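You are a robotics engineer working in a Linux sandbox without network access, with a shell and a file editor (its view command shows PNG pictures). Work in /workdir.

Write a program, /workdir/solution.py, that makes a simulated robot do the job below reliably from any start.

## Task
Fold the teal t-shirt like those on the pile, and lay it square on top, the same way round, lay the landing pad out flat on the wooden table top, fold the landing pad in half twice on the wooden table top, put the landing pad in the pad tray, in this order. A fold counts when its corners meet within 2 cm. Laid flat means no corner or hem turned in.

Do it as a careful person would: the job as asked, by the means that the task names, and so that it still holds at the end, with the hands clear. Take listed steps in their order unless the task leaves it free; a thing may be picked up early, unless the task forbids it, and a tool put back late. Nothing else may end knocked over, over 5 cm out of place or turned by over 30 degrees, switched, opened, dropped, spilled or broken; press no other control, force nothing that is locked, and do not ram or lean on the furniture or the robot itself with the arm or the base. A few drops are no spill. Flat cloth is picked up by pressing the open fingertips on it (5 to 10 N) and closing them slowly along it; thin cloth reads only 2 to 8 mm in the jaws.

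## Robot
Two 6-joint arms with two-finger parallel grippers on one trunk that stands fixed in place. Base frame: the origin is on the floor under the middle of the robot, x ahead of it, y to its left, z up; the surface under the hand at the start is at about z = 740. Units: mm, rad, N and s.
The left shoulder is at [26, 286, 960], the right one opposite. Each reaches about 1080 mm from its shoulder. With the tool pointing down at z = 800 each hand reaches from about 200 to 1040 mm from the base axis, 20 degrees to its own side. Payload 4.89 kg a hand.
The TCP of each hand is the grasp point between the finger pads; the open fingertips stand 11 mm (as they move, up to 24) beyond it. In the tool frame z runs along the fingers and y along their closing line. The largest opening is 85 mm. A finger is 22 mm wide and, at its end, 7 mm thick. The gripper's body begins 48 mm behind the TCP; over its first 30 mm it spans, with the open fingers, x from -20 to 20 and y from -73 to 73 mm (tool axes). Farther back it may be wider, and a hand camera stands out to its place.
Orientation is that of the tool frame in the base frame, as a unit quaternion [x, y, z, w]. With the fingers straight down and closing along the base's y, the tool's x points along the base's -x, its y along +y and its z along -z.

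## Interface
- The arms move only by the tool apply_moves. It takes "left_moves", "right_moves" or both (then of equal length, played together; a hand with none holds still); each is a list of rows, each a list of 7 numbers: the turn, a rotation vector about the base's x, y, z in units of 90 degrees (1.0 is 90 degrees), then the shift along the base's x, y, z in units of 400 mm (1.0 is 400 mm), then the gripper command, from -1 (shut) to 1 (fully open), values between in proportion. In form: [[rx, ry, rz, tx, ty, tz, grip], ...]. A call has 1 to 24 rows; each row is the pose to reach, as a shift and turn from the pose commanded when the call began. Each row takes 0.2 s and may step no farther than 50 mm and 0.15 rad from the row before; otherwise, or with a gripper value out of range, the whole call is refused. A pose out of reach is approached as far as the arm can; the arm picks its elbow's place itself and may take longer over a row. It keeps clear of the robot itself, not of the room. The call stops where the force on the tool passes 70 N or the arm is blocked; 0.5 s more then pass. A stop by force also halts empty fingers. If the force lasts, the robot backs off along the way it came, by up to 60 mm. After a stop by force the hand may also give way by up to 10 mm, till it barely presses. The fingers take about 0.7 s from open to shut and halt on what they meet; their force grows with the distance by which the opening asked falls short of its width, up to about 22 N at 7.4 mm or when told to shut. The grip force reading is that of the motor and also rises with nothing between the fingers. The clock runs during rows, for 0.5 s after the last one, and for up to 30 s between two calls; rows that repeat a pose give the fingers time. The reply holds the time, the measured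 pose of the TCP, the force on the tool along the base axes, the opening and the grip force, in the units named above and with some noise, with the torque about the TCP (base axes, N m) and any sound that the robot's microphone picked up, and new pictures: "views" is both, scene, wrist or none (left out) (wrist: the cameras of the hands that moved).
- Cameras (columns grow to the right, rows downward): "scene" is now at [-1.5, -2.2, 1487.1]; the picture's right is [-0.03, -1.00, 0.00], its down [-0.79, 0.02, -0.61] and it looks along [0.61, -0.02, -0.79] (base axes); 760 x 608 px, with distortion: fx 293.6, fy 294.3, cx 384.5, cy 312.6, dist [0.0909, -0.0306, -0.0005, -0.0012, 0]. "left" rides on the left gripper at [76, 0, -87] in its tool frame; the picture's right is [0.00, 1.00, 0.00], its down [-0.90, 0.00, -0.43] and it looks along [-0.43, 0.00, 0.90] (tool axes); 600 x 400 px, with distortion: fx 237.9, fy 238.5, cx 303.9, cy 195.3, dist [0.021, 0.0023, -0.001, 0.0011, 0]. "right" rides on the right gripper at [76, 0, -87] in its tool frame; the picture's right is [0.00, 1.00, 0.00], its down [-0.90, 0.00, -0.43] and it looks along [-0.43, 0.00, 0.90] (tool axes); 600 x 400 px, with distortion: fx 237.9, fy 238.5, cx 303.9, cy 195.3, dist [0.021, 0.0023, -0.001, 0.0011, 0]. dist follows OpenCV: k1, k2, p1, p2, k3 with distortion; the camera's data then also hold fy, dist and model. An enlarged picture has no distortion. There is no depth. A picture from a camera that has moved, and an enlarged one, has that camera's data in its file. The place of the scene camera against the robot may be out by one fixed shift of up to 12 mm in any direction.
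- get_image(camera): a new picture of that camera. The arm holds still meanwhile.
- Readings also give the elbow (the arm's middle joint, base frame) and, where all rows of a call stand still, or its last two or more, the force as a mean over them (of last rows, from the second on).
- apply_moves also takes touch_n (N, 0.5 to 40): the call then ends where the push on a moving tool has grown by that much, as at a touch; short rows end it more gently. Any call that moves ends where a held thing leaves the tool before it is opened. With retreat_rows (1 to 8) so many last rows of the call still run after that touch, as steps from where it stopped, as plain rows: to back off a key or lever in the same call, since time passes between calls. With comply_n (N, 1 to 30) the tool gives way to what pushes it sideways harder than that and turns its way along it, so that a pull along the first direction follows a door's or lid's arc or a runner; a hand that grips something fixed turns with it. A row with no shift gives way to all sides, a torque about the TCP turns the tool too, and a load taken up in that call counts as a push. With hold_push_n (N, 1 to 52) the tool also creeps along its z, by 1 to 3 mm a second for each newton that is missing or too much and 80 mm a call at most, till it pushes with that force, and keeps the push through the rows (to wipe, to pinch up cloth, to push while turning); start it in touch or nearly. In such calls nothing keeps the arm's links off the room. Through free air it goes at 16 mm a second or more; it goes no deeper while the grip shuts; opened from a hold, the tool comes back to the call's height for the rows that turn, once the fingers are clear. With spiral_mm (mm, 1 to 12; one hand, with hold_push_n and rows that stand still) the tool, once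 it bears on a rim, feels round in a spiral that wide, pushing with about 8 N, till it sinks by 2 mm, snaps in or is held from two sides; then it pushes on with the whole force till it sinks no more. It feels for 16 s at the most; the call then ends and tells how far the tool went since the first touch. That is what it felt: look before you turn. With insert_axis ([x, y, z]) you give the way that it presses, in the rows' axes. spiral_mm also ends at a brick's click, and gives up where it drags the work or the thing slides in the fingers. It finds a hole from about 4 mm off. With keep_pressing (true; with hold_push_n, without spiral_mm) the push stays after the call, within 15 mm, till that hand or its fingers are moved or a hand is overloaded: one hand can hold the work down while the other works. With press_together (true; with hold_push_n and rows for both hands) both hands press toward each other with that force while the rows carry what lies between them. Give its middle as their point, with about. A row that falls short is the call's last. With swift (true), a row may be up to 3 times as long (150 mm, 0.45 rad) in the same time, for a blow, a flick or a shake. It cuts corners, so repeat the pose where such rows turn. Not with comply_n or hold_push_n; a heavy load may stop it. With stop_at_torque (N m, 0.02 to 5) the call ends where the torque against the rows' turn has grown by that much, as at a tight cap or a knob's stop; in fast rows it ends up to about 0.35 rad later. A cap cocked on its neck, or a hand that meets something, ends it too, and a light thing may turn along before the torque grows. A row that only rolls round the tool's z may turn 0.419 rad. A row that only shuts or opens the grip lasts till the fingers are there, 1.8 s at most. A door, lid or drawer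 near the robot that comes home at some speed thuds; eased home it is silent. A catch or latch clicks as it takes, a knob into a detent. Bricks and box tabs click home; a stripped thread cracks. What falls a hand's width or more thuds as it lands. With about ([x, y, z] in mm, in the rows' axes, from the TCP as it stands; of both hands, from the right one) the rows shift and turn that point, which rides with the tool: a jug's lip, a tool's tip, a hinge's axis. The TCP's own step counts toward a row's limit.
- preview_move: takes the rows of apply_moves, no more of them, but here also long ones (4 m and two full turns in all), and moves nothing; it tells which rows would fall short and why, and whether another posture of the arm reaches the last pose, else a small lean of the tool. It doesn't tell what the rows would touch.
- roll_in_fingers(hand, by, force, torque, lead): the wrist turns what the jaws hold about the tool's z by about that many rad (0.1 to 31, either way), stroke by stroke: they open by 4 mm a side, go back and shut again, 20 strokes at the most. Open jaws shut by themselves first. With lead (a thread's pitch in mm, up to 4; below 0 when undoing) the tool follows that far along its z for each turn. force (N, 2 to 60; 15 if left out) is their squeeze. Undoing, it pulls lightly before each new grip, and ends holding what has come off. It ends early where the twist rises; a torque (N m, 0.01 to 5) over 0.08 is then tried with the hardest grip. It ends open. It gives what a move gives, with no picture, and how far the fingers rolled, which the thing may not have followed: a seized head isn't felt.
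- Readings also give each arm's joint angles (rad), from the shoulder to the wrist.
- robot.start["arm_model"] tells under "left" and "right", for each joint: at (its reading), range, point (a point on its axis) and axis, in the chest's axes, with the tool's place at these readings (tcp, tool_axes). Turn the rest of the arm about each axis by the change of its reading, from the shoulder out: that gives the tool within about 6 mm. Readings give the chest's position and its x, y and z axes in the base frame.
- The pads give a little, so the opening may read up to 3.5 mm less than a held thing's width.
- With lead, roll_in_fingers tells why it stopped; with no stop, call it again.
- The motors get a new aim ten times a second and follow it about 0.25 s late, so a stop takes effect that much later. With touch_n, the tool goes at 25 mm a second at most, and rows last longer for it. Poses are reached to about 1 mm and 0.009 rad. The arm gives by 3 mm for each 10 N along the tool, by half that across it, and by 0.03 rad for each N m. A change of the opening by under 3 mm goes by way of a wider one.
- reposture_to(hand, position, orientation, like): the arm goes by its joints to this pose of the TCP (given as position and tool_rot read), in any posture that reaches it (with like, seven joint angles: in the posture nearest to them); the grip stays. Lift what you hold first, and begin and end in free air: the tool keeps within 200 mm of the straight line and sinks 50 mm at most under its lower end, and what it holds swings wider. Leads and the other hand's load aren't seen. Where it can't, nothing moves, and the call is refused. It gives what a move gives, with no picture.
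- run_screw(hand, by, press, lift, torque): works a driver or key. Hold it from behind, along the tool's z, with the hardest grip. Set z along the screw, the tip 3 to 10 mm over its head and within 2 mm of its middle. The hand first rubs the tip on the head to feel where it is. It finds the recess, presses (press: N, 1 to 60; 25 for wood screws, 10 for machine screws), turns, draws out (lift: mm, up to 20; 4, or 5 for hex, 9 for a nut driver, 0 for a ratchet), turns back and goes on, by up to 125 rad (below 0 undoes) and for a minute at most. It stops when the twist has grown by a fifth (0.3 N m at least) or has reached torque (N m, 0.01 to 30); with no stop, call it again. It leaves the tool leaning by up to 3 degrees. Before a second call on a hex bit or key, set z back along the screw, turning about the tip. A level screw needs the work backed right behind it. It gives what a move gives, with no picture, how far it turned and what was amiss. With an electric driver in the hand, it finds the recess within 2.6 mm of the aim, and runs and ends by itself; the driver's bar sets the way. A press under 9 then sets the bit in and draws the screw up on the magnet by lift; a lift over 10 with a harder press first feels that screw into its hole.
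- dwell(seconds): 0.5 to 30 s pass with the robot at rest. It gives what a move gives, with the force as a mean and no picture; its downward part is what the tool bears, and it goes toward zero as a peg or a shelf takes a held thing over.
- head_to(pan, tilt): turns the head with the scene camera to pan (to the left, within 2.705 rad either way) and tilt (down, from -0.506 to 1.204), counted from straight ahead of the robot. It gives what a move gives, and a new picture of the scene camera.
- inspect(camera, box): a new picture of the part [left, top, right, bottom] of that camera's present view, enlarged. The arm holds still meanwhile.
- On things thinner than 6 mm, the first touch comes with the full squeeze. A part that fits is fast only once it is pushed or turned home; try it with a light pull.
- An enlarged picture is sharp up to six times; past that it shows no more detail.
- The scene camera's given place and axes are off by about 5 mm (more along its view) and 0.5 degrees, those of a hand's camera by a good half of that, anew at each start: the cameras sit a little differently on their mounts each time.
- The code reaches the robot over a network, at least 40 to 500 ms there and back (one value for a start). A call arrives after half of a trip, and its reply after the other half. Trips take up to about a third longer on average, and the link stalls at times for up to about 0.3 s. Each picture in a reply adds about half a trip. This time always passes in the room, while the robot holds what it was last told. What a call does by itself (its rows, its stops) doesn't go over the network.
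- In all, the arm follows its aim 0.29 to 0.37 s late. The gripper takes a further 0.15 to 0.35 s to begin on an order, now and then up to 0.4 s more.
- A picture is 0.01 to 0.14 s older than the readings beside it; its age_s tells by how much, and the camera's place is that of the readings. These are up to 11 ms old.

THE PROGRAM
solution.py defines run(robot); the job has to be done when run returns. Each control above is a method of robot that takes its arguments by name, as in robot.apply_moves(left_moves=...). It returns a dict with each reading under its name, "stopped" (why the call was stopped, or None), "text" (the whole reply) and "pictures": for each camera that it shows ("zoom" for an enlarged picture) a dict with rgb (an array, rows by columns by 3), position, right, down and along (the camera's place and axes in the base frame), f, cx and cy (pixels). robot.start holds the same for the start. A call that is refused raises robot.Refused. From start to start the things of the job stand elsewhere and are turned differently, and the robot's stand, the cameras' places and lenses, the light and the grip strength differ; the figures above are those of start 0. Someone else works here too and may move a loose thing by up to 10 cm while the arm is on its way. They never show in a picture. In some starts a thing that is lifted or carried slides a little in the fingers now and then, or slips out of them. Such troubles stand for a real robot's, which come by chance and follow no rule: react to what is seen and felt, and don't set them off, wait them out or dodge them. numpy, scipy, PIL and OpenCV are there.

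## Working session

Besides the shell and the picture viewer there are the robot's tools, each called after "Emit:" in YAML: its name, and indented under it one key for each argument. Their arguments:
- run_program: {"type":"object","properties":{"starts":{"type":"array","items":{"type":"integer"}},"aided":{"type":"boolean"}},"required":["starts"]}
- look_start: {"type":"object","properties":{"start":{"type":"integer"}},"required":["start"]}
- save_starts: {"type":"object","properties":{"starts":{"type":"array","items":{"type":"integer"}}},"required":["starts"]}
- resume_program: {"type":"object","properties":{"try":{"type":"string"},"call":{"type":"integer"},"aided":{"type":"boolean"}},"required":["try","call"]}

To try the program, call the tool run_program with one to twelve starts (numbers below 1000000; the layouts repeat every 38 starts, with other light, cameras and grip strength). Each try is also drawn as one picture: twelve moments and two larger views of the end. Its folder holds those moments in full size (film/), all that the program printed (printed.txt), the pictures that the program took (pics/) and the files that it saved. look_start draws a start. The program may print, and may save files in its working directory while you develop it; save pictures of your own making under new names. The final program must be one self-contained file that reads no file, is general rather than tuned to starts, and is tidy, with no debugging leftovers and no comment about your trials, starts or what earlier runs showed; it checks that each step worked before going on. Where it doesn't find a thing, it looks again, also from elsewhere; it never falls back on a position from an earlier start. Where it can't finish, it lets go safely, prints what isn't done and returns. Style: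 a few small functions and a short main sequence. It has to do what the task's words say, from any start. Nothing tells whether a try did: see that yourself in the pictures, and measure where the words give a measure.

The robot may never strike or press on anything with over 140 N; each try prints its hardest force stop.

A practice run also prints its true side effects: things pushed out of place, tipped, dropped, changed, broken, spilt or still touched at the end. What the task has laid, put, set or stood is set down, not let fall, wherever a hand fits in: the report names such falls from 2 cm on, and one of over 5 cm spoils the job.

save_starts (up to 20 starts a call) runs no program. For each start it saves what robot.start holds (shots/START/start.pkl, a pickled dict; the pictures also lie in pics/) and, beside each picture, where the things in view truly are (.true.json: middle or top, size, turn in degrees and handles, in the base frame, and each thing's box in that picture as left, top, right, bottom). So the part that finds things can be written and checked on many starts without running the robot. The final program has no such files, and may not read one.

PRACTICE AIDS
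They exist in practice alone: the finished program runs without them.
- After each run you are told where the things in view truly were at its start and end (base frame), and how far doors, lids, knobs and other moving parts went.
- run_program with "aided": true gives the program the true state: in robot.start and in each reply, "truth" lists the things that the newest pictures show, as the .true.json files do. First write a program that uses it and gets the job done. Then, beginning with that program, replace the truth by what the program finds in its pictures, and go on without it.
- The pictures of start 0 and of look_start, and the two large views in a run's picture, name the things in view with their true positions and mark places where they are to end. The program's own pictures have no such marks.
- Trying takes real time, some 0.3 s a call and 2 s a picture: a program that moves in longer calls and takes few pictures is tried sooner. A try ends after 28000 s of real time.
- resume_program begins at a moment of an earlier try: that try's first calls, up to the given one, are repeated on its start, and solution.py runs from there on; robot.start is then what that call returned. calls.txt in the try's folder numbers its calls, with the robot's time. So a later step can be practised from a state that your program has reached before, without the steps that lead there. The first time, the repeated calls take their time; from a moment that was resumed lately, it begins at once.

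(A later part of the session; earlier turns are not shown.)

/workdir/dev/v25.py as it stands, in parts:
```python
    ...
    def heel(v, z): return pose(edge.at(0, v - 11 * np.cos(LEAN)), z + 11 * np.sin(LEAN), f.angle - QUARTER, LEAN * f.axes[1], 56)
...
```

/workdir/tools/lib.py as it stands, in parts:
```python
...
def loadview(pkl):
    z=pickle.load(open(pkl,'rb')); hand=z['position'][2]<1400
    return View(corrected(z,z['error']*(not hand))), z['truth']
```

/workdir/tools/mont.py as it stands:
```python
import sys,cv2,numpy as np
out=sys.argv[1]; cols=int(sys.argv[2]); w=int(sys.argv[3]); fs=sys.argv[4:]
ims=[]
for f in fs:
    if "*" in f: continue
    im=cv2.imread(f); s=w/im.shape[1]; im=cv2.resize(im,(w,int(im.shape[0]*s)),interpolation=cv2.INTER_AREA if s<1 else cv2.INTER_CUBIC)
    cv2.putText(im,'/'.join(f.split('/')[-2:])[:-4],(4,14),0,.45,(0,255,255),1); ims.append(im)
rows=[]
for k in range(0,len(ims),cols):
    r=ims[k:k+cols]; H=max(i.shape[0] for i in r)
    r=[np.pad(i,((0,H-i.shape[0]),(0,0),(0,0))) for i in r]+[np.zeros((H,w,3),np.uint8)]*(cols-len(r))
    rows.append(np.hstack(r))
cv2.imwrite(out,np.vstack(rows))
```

View /workdir/my/m.png

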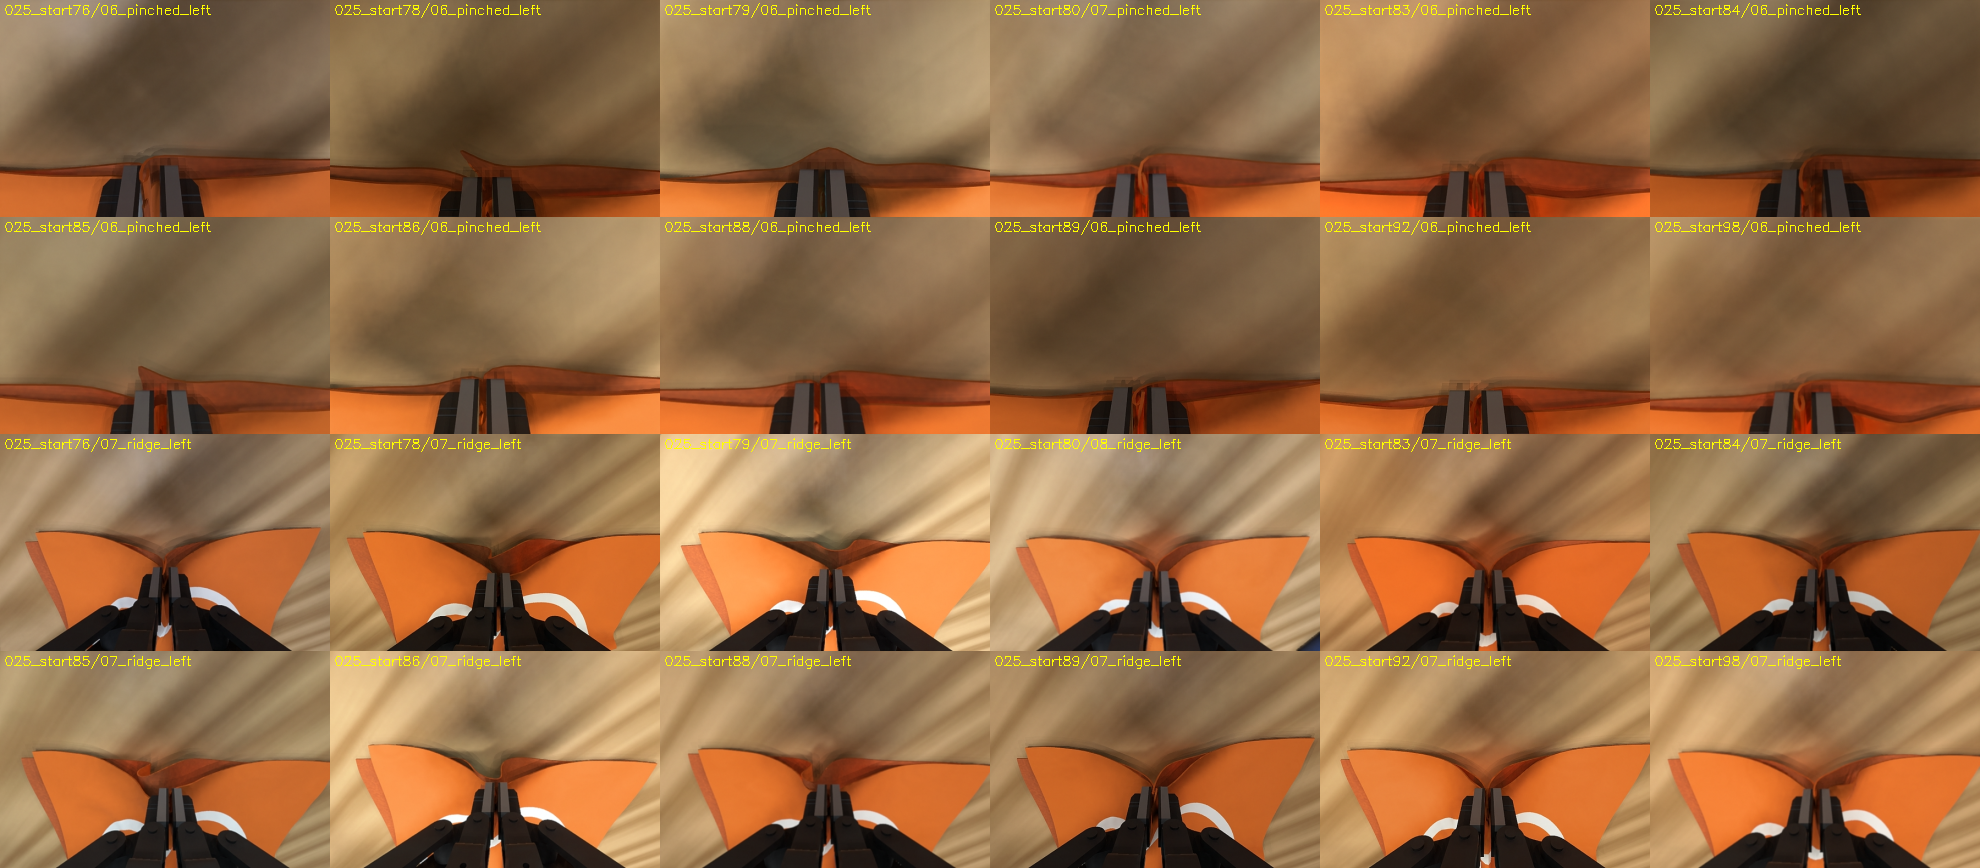

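```bash
cd /workdir && grep -l "no room" runs/02*/log.txt; for f in $(grep -l "no room" runs/02*/log.txt | head -3); do grep -B8 -m1 "no room" $f | grep -v TRUE | cut -c1-150; done; echo; grep -B4 -m1 "robot's body" runs/015_start70/log.txt | grep -v TRUE | cut -c1-200; echo; grep -h "STEP lay_flat" runs/0{13,15}_*/log.txt | wc -l; grep "STEP lay_flat.*FAIL" runs/0{13,15,2?}_*/log.txt | cut -c6-190; cat tools/lib.py tools/plan.py
```

```text
runs/020_start80/log.txt
runs/020_start86/log.txt
runs/021_start80/log.txt
runs/022_start80/log.txt
runs/023_start80/log.txt
runs/024_start79/log.txt
runs/024_start80/log.txt
runs/025_start80/log.txt
       #31 t=50 w=191 l [340,251,763] F[1,0,2] o49.2 g1 r [363,-50,763] F[0,-1,0] o48.7 g0
   hold #32 t=53 w=199 l [341,230,767] F[0,0,3] o2.3 g30 r [362,-30,765] F[-1,-2,11] o3.4 g4
       #33 t=54 w=204 l [341,230,766] F[0,-1,16] o2.3 g31 r [362,-30,766] F[0,-1,0] o3.4 g4
       #34 t=56 w=209 l [342,230,821] F[-1,0,1] o2.3 g31 r [361,-30,820] F[0,1,0] o3.4 g4
       #35 t=58 w=212 l [341,235,824] F[1,-3,0] o2.3 g30 r [361,-37,824] F[1,3,0] o3.4 g4
STEP lay_flat t=58 [546,-705] 0.03 size [205,175] sides [361,291,362,383] top 78 open 0.94 FAIL there is no room for the pad
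       #66 t=130 w=343 l [470,56,764] F[0,0,1] o56.1 g0 r [607,-64,764] F[0,1,0] o55.7 g0
   hold #67 t=137 w=365 l [470,56,769] F[0,0,10] o7.5 g18 r [607,-64,767] F[1,-1,8] o3.9 g5
       #68 t=138 w=372 l [470,57,770] F[-1,-1,6] o7.5 g18 r [607,-64,767] F[0,0,4] o3.9 g5
       #69 t=141 w=379 l [473,53,820] F[0,0,0] o4.5 g24 r [606,-64,822] F[0,1,0] o3.8 g5
       #70 t=142 w=383 l [471,55,824] F[3,-3,0] o4.5 g23 r [608,-66,822] F[-3,3,0] o3.8 g5
STEP fold_again t=142 [863,333] 1.56 size [270,287] corners [[118,-86],[-107,91],[-118,93],[107,-99]] max 296 top 79 open 0.42 FAIL there is no room f
   ! call 32 stopped in row 7 (left hand): the force on the tool passed its limit at 70 N (the readings are from after the stop); the commanded pose i
   hold #32 t=52 w=184 l [343,231,768] F[2,0,3] o2.6 g11 r [362,-29,766] F[0,0,1] o2.9 g8
       #33 t=53 w=187 l [344,230,767] F[-1,0,1] o2.6 g12 r [363,-28,767] F[-1,1,0] o2.9 g7
       #34 t=55 w=192 l [342,230,822] F[1,0,-1] o2.6 g12 r [361,-30,824] F[0,0,0] o2.9 g8
       #35 t=57 w=196 l [341,236,824] F[0,-2,0] o2.6 g12 r [360,-36,824] F[0,3,0] o2.9 g8
STEP lay_flat t=57 [547,-705] 0.03 size [205,175] sides [361,291,364,383] top 77 open 0.94 FAIL there is no room for the pad

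       #50 t=90 w=537 l [473,-146,786] F[1,-1,0] o6.0 g13 r [478,-289,785] F[0,1,0] o3.9 g31
       #51 t=92 w=551 l [473,-146,785] F[0,1,0] o26.1 g0 r [477,-289,784] F[1,1,1] o26.2 g0
       #52 t=94 w=560 l [450,-139,818] F[0,1,0] o26.1 g0 r [454,-297,817] F[0,-1,0] o26.2 g0
   ! call 53 right hand out of reach, approached as far as the arm can: row 1 (row 1: the arm would meet the robot's body; short by 26.0 mm and 0.0 rad)

48
013_start14/log.txt:STEP lay_flat t=169 [617,-36] 0.03 size [358,317] sides [303,313,277,316] top 40 open 0.75 FAIL the pad does not lie flat
013_start14/log.txt:STEP lay_flat t=203 [574,-49] 0.24 size [370,279] sides [260,267,202,365] top 50 open 0.69 FAIL the pad does not lie flat
013_start14/log.txt:STEP lay_flat t=215 [574,-49] 0.24 size [370,279] sides [185,282,207,362] top 37 open 0.66 FAIL a pinch missed the pad
013_start22/log.txt:STEP lay_flat t=161 [634,-27] -0.02 size [400,372] sides [375,383,371,283] top 38 open 0.96 FAIL the pad does not lie flat
013_start22/log.txt:STEP lay_flat t=172 [634,-27] -0.02 size [400,372] sides [375,383,351,235] top 38 open 0.91 FAIL a pinch missed the pad
013_start22/log.txt:STEP lay_flat t=188 [634,-27] -0.02 size [400,372] sides [375,383,352,200] top 38 open 0.86 FAIL a pinch missed the pad
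013_start27/log.txt:STEP lay_flat t=195 [600,-32] 0.02 size [350,298] sides [284,315,316,345] top 36 open 0.70 FAIL the pad does not lie flat
013_start27/log.txt:STEP lay_flat t=222 [600,-32] 0.02 size [350,298] sides [290,323,274,337] top 81 open 0.71 FAIL the pad slipped out
013_start27/log.txt:STEP lay_flat t=281 [584,-20] 0.07 size [365,315] sides [320,341,270,314] top 38 open 0.74 FAIL the pad does not lie flat
013_start3/log.txt:STEP lay_flat t=188 [552,-571] 0.06 size [210,214] sides [375,383,374,323] top 37 open 0.98 FAIL an arm was held up
013_start3/log.txt:STEP lay_flat t=230 [555,-117] 0.07 size [385,372] sides [319,374,330,300] top 26 open 0.96 FAIL the pad does not lie flat
013_start3/log.txt:STEP lay_flat t=270 [564,-104] -0.06 size [379,327] sides [311,277,374,185] top 31 open 0.81 FAIL the pad does not lie flat
013_start31/log.txt:STEP lay_flat t=156 [496,-624] 0.05 size [210,201] sides [129,374,8,270] top 387 open 0.16 FAIL an arm was held up
013_start32/log.txt:STEP lay_flat t=167 [671,-30] 0.04 size [347,286] sides [274,312,272,343] top 41 open 0.66 FAIL the pad does not lie flat
013_start32/log.txt:STEP lay_flat t=204 [645,-35] 0.03 size [367,283] sides [264,296,244,364] top 55 open 0.68 FAIL the pad does not lie flat
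013_start32/log.txt:STEP lay_flat t=215 [645,-35] 0.03 size [367,283] sides [265,301,195,356] top 53 open 0.64 FAIL a pinch missed the pad
013_start7/log.txt:STEP lay_flat t=180 [573,-27] -0.01 size [388,371] sides [374,383,370,303] top 29 open 0.96 FAIL the pad does not lie flat
013_start7/log.txt:STEP lay_flat t=222 [554,-21] -0.04 size [387,349] sides [284,354,374,274] top 38 open 0.91 FAIL the pad does not lie flat
013_start7/log.txt:STEP lay_flat t=267 [552,-26] -0.07 size [379,331] sides [323,302,350,281] top 33 open 0.86 FAIL the pad does not lie flat
013_start9/log.txt:STEP lay_flat t=173 [572,-31] -0.03 size [395,372] sides [375,383,370,315] top 38 open 0.98 FAIL the pad does not lie flat
013_start9/log.txt:STEP lay_flat t=184 [572,-31] -0.03 size [395,372] sides [374,383,366,277] top 26 open 0.94 FAIL a pinch missed the pad
013_start9/log.txt:STEP lay_flat t=204 [572,-31] -0.03 size [395,372] sides [352,382,374,213] top 30 open 0.87 FAIL a pinch missed the pad
015_start40/log.txt:STEP lay_flat t=156 [571,-116] -0.02 size [379,383] sides [371,383,351,379] top 19 open 0.98 FAIL the pad does not lie flat
015_start40/log.txt:STEP lay_flat t=191 [559,-130] 0.03 size [381,372] sides [360,306,365,380] top 22 open 0.97 FAIL the pad does not lie flat
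015_start41/log.txt:STEP lay_flat t=158 [567,-111] -0.04 size [383,374] sides [369,382,363,356] top 18 open 0.99 FAIL the pad does not lie flat
015_start41/log.txt:STEP lay_flat t=192 [559,-133] -0.02 size [382,372] sides [362,305,371,381] top 24 open 0.97 FAIL the pad does not lie flat
015_start47/log.txt:STEP lay_flat t=138 [495,-596] 0.01 size [204,192] sides [338,363,346,383] top 15 open 0.99 FAIL a pinch missed the pad
015_start47/log.txt:STEP lay_flat t=191 [550,-15] -0.00 size [377,371] sides [268,357,372,380] top 27 open 0.95 FAIL the pad does not lie flat
015_start47/log.txt:STEP lay_flat t=202 [550,-15] -0.00 size [377,371] sides [195,352,375,376] top 33 open 0.86 FAIL a pinch missed the pad
015_start52/log.txt:STEP lay_flat t=212 [507,-30] 0.15 size [359,335] sides [271,280,340,289] top 47 open 0.73 FAIL the pad does not lie flat
015_start52/log.txt:STEP lay_flat t=227 [507,-30] 0.15 size [359,335] sides [280,279,336,237] top 33 open 0.70 FAIL a pinch missed the pad
015_start52/log.txt:STEP lay_flat t=291 [557,-54] -0.08 size [371,374] sides [365,362,350,368] top 20 open 0.95 FAIL the pad does not lie flat
015_start60/log.txt:STEP lay_flat t=162 [636,-54] -0.04 size [384,378] sides [340,382,373,364] top 18 open 1.00 FAIL the pad does not lie flat
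015_start60/log.txt:STEP lay_flat t=197 [623,-71] -0.00 size [383,371] sides [356,308,373,378] top 23 open 0.98 FAIL the pad does not lie flat
015_start65/log.txt:STEP lay_flat t=170 [515,-37] 0.14 size [345,332] sides [287,279,354,248] top 35 open 0.75 FAIL the pad does not lie flat
015_start65/log.txt:STEP lay_flat t=181 [515,-37] 0.14 size [345,332] sides [287,288,355,199] top 34 open 0.70 FAIL a pinch missed the pad
015_start65/log.txt:STEP lay_flat t=232 [563,-32] -0.04 size [382,366] sides [308,364,371,333] top 19 open 0.94 FAIL the pad does not lie flat
015_start69/log.txt:STEP lay_flat t=202 [570,-39] -0.04 size [379,334] sides [322,344,373,328] top 36 open 0.88 FAIL the pad does not lie flat
015_start69/log.txt:STEP lay_flat t=250 [558,-30] -0.00 size [378,335] sides [301,354,366,334] top 31 open 0.88 FAIL the pad does not lie flat
015_start69/log.txt:STEP lay_flat t=265 [558,-30] -0.00 size [378,335] sides [308,362,373,258] top 29 open 0.81 FAIL a pinch missed the pad
015_start75/log.txt:STEP lay_flat t=183 [628,-144] -0.02 size [386,372] sides [373,383,368,346] top 19 open 0.98 FAIL the pad does not lie flat
015_start75/log.txt:STEP lay_flat t=224 [655,-190] 0.31 size [381,373] sides [356,302,357,380] top 24 open 0.97 FAIL the pad does not lie flat
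015_start75/log.txt:STEP lay_flat t=264 [630,-142] -0.01 size [383,372] sides [366,377,343,353] top 25 open 0.96 FAIL the pad does not lie flat
020_start80/log.txt:STEP lay_flat t=58 [546,-705] 0.03 size [205,175] sides [361,291,362,383] top 78 open 0.94 FAIL there is no room for the pad
020_start89/log.txt:STEP lay_flat t=81 [634,-23] -0.03 size [384,380] sides [359,381,376,372] top 9 open 1.00 FAIL the pad does not lie flat
021_start80/log.txt:STEP lay_flat t=57 [547,-705] 0.03 size [205,175] sides [361,291,364,383] top 77 open 0.94 FAIL there is no room for the pad
022_start80/log.txt:STEP lay_flat t=56 [546,-705] 0.03 size [205,175] sides [360,291,363,382] top 77 open 0.94 FAIL there is no room for the pad
022_start83/log.txt:STEP lay_flat t=82 [572,-25] -0.07 size [387,376] sides [340,380,378,342] top 19 open 1.00 FAIL the pad does not lie flat
023_start80/log.txt:STEP lay_flat t=58 [547,-705] 0.03 size [205,175] sides [362,291,363,383] top 77 open 0.94 FAIL there is no room for the pad
023_start89/log.txt:STEP lay_flat t=81 [634,-28] -0.07 size [387,376] sides [341,383,378,354] top 20 open 1.00 FAIL the pad does not lie flat
024_start79/log.txt:STEP lay_flat t=240 [688,-143] 0.45 size [305,357] sides [302,364,28,326] top 45 open 0.54 FAIL the pad does not lie flat
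024_start79/log.txt:STEP lay_flat t=281 [677,-160] 0.26 size [280,363] sides [225,222,181,349] top 39 open 0.52 FAIL the pad does not lie flat
024_start79/log.txt:STEP lay_flat t=298 [677,-160] 0.26 size [280,363] sides [199,195,164,345] top 75 open 0.47 FAIL the pad slipped out
024_start79/log.txt:STEP lay_flat t=329 [677,-160] 0.26 size [280,363] sides [188,195,161,284] top 88 open 0.43 FAIL there is no room for the pad
024_start80/log.txt:STEP lay_flat t=57 [546,-705] 0.03 size [204,175] sides [360,290,360,383] top 79 open 0.94 FAIL there is no room for the pad
024_start80/log.txt:STEP lay_flat t=231 [896,172] 0.45 size [285,266] sides [25,310,18,316] top 86 open 0.43 FAIL there is no room for the pad
024_start80/log.txt:STEP lay_flat t=284 [666,-180] -0.10 size [215,363] sides [21,363,31,373] top 34 open 0.50 FAIL the pad does not lie flat
024_start80/log.txt:STEP lay_flat t=300 [666,-180] -0.10 size [215,363] sides [21,293,30,266] top 83 open 0.39 FAIL there is no room for the pad
024_start80/log.txt:STEP lay_flat t=352 [651,-176] -0.05 size [213,354] sides [59,324,72,339] top 40 open 0.50 FAIL the pad does not lie flat
024_start83/log.txt:STEP lay_flat t=230 [467,-24] 0.05 size [194,376] sides [29,351,18,345] top 30 open 0.50 FAIL the pad does not lie flat
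024_start83/log.txt:STEP lay_flat t=270 [664,-44] -0.02 size [216,374] sides [52,357,24,378] top 30 open 0.53 FAIL the pad does not lie flat
024_start83/log.txt:STEP lay_flat t=312 [460,-29] -0.41 size [294,351] sides [80,330,288,320] top 34 open 0.44 FAIL the pad does not lie flat
024_start83/log.txt:STEP lay_flat t=364 [595,-43] 0.14 size [379,379] sides [368,337,356,379] top 14 open 1.00 FAIL the pad does not lie flat
024_start89/log.txt:STEP lay_flat t=186 [566,420] -0.26 size [225,205] sides [175,20,150,69] top 44 open 0.30 FAIL the pad shows no corners to take it by
024_start89/log.txt:STEP lay_flat t=186 [566,420] -0.26 size [225,205] sides [175,20,150,69] top 44 open 0.30 FAIL the pad shows no corners to take it by
024_start89/log.txt:STEP lay_flat t=186 [566,420] -0.26 size [225,205] sides [175,20,150,69] top 44 open 0.30 FAIL the pad shows no corners to take it by
024_start89/log.txt:STEP lay_flat t=186 [566,420] -0.26 size [225,205] sides [175,20,150,69] top 44 open 0.30 FAIL the pad shows no corners to take it by
024_start98/log.txt:STEP lay_flat t=209 [751,-107] 0.51 size [233,239] sides [210,51,131,97] top 34 open 0.32 FAIL the pad does not lie flat
024_start98/log.txt:STEP lay_flat t=256 [754,-70] 0.43 size [229,338] sides [349,104,281,74] top 42 open 0.41 FAIL the pad does not lie flat
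024_start98/log.txt:STEP lay_flat t=321 [824,-73] 0.74 size [360,364] sides [354,360,337,358] top 24 open 0.49 FAIL the pad does not lie flat
024_start98/log.txt:STEP lay_flat t=362 [675,-45] -0.08 size [337,376] sides [263,376,282,363] top 17 open 0.84 FAIL the pad does not lie flat
025_start80/log.txt:STEP lay_flat t=56 [546,-705] 0.03 size [205,174] sides [361,290,364,383] top 78 open 0.94 FAIL there is no room for the pad
import glob,pickle,json,sys,time
for _f in sorted(glob.glob('/workdir/src/*.py')): exec(open(_f).read())
np.set_printoptions(suppress=True,precision=1,linewidth=200)
def loadcam(png):
    c=json.load(open(png[:-4]+'.json')); c={k:(np.array(v) if isinstance(v,list) else v) for k,v in c.items()}
    c['rgb']=cv2.imread(png)[:,:,::-1]; return c

def loadview(pkl):
    z=pickle.load(open(pkl,'rb')); hand=z['position'][2]<1400
    return View(corrected(z,z['error']*(not hand))), z['truth']
exec(open('/workdir/tools/lib.py').read())
L=pickle.load(open('/workdir/my/layouts.pkl','rb'))
class FA:
    def __init__(s): s.p={}; s.bad=0
    def at(s,h): return s.p[h]
    def tension(s): return 3
    def go(s,*steps,pace=0):
        for st in steps:
            if len(st)==2 and s.p:
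                for t in (.25,.5,.75,1):
                    if arm_gap(eased({h:s.p[h]+(st[h]-s.p[h])*t for h in HANDS}))<14: s.bad+=1
            s.p=dict(st)
    def let_go(s,*a): pass
class B(Bench):
    def __init__(s): s.arms=FA(); s.seen={}
    def take(s,thing,left,right,height=0,turns=ALONG,**k):
        s.arms.p=abreast(*between(left,right),0,0,0,turns); s.arms.bad=0 if feasible(s.arms.p) else 100
for k,th in L.items():
    t0=time.time(); b=B(); T=np.array(th['wooden table top']['top'][:2]); t=th['pad tray']
    tray=Frame(t.get('top',t.get('centre'))[:2],np.radians(t['yaw']),(290,290)); pile=Frame(T+(-160,-405),0,(229,189))
    C=np.array(th['landing pad']['own_corners'])[:,:2]
    b.table=Frame(T,0,(730,1580)).rim(); b.seen={'tray':tray.rim(),'pile':Frame(pile.centre,0,(250,215)).rim(),'pad':evenly(C)}
    out=[]
    def rep(f): out.append('%s %.2f%s'%((f.centre-T).astype(int),f.angle,' BAD%d'%b.arms.bad if b.arms.bad else '')); return f
    try:
        b.take('t-shirt',T+(-314,95),T+(84,95),4,(-QUARTER,-QUARTER)); f=rep(b.lay('t-shirt',[Frame(T+(-80,-40),.87,(189,432))],SIDES_UNDER))
        b.seen['t-shirt']=evenly(f.rim()); rep(b.halve('t-shirt',f.turned(-1),[Frame(pile.at(0,340),0,pile.size)],HEM_UNDER,(20,20))); del b.seen['t-shirt']
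        b.pinched=[]; g=corner_grips(b,b.seen['pad']); fr,h=between(*g); b.take('pad',fr.at(0,138),fr.at(0,-138),turns=ACROSS)
        f=rep(b.lay('pad',[Frame((560,-30),0,(400,400))],SPREAD)); f.size[:]=380; b.seen['pad']=evenly(f.rim())
        f=rep(b.halve('pad',f,[Frame((540,-30),float(sys.argv[1]),(190,380))],DOUBLED)); b.seen['pad']=evenly(f.rim())
        tr=Frame.fitted(evenly(tray.rim()),QUARTER/2)
        f=rep(b.halve('pad',f.lengthwise(),[Frame(q.at(-320),q.angle,(190,190)) for q in map(tr.turned,(-1,0,1))],DOUBLED,(9,17)))
        tr=Frame.fitted(evenly(tray.rim()),heading(tray.centre-f.at(-200))); out.append('tray %.2f %s'%(tr.angle,tr.local(f.centre).astype(int)))
    except Failed as e: out.append(str(e))
    print(k,T.astype(int),' | '.join(out),'%.1fs'%(time.time()-t0))
```

```bash
cd /workdir && python3 - <<'E'
import cv2,json,numpy as np
for k in (1,5,11,14,15,23,27,28,29,32,6,31):
    t=[o for o in json.load(open(f'shots/{k}/pics/000_scene.true.json'))['things'] if o['name']=='landing pad']
    if not t: print(k,'none'); continue
    t=t[0]; b=t['box']; im=cv2.imread(f'shots/{k}/pics/000_scene.png')
    cx,cy=(b[0]+b[2])//2,(b[1]+b[3])//2
    cv2.imwrite(f'my/c{k:02d}.png',cv2.resize(im[cy-75:cy+75,cx-95:cx+95],None,fx=3,fy=3,interpolation=cv2.INTER_CUBIC))
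    print(k,t['centre'],t['lies_open'],t['top_z'],(np.array(t['own_corners'])-t['centre']).astype(int).tolist())
E
python3 tools/mont.py my/m.png 6 320 my/c[0-9][0-9].png runs/015_start{52,65,69,75}/*lay_flat.png
```

```text
1 [353.0, 119.0, 755.0] 0.35 798.0 [[-107, 114, -1], [-110, -96, -14], [106, -92, -14], [104, 99, -14]]
5 [453.0, 119.0, 755.0] 0.35 798.0 [[-107, 114, -1], [-110, -96, -14], [106, -92, -14], [104, 99, -14]]
11 [503.0, 119.0, 755.0] 0.35 798.0 [[-107, 114, -1], [-110, -96, -14], [106, -92, -14], [104, 100, -14]]
14 [453.0, 269.0, 755.0] 0.35 798.0 [[-107, 114, -1], [-110, -96, -14], [106, -92, -14], [104, 99, -14]]
15 [403.0, 169.0, 755.0] 0.35 798.0 [[-107, 114, -1], [-110, -96, -14], [106, -92, -14], [104, 99, -14]]
23 [403.0, 119.0, 755.0] 0.35 798.0 [[-107, 114, -1], [-110, -96, -14], [106, -92, -14], [104, 99, -14]]
27 [453.0, 219.0, 755.0] 0.35 798.0 [[-107, 114, -1], [-110, -96, -14], [106, -92, -14], [104, 99, -14]]
28 [503.0, 169.0, 755.0] 0.35 798.0 [[-107, 114, -1], [-110, -96, -14], [106, -92, -14], [104, 100, -14]]
29 [403.0, 169.0, 755.0] 0.35 798.0 [[-107, 114, -1], [-110, -96, -14], [106, -92, -14], [104, 99, -14]]
32 [553.0, 219.0, 755.0] 0.35 798.0 [[-107, 114, -1], [-110, -96, -14], [106, -92, -14], [104, 99, -14]]
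6 [477.0, 309.0, 741.0] 1.0 749.0 [[-186, 205, 0], [-200, -177, 0], [176, -198, 4], [191, 183, 6]]
31 [427.0, 232.0, 737.0] 0.97 748.0 [[-127, 247, 4], [-159, -115, -88], [114, -238, 4], [231, 125, 11]]
```

View /workdir/my/m.png

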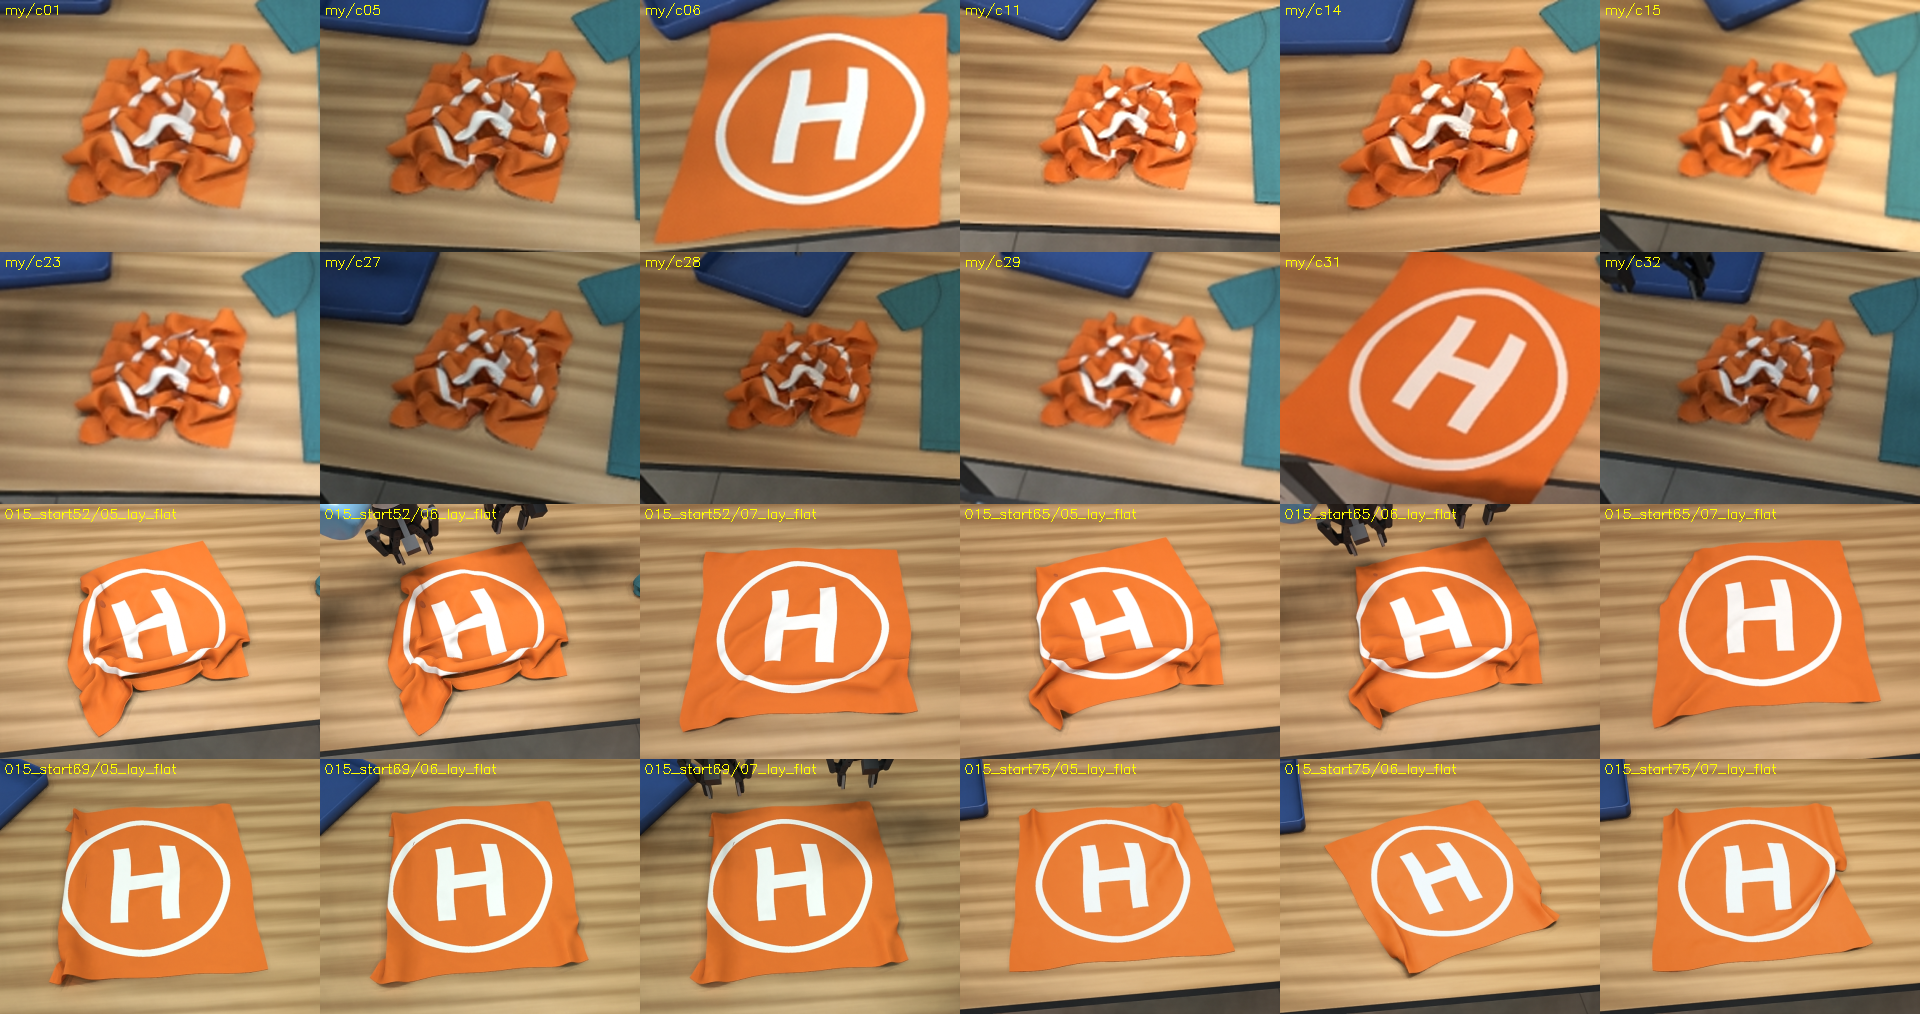

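```bash
cd /workdir
cat > /tmp/a.py <<'E'
exec(open('/workdir/tools/lib.py').read())
ims=[]
for f in sorted(glob.glob('runs/028*/*_left.pkl'))+sorted(glob.glob('runs/025_start{8}*/*over.pkl'))+['runs/025_start89/10_over.pkl','runs/025_start92/10_over.pkl']:
    v,t=loadview(f); rgb=v.cam['rgb']; print(f,rgb.shape,v.cam['f'])
    s=v.cam['f']/900
    lg=np.log(cv2.GaussianBlur(np.float32(rgb),(0,0),max(1.5*s,.8))+8)
    g=np.sqrt(sum(cv2.Sobel(lg[...,c],cv2.CV_32F,*d)**2 for c in (0,1) for d in ((1,0),(0,1))))/8*v.cam['f']/200
    pal=np.uint8([(120,100,60),(255,120,0),(150,0,0),(128,128,128),(0,200,200),(0,0,255),(100,150,255)])
    row=[rgb,pal[v.kind],np.uint8(np.clip(g*1500,0,255))[...,None].repeat(3,2)]
    if 'over' in f: h,w=rgb.shape[:2]; row=[r[int(h*.3):int(h*.7),int(w*.33):int(w*.67)] for r in row]
    ims.append(np.vstack([cv2.resize(r,(330,270),interpolation=cv2.INTER_AREA) for r in row]))
cv2.imwrite('my/m.png',np.hstack(ims)[...,::-1])
E
python3 /tmp/a.py
```

```text
runs/028_start83/02_start_left.pkl (396, 600, 3) 677.3
runs/028_start83/03_pluck0_left.pkl (396, 600, 3) 677.3
runs/028_start83/07_start_left.pkl (396, 600, 3) 677.3
runs/028_start83/08_pluck0_left.pkl (396, 600, 3) 677.3
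runs/025_start89/10_over.pkl (396, 600, 3) 239.5
runs/025_start92/10_over.pkl (396, 600, 3) 239.5
```

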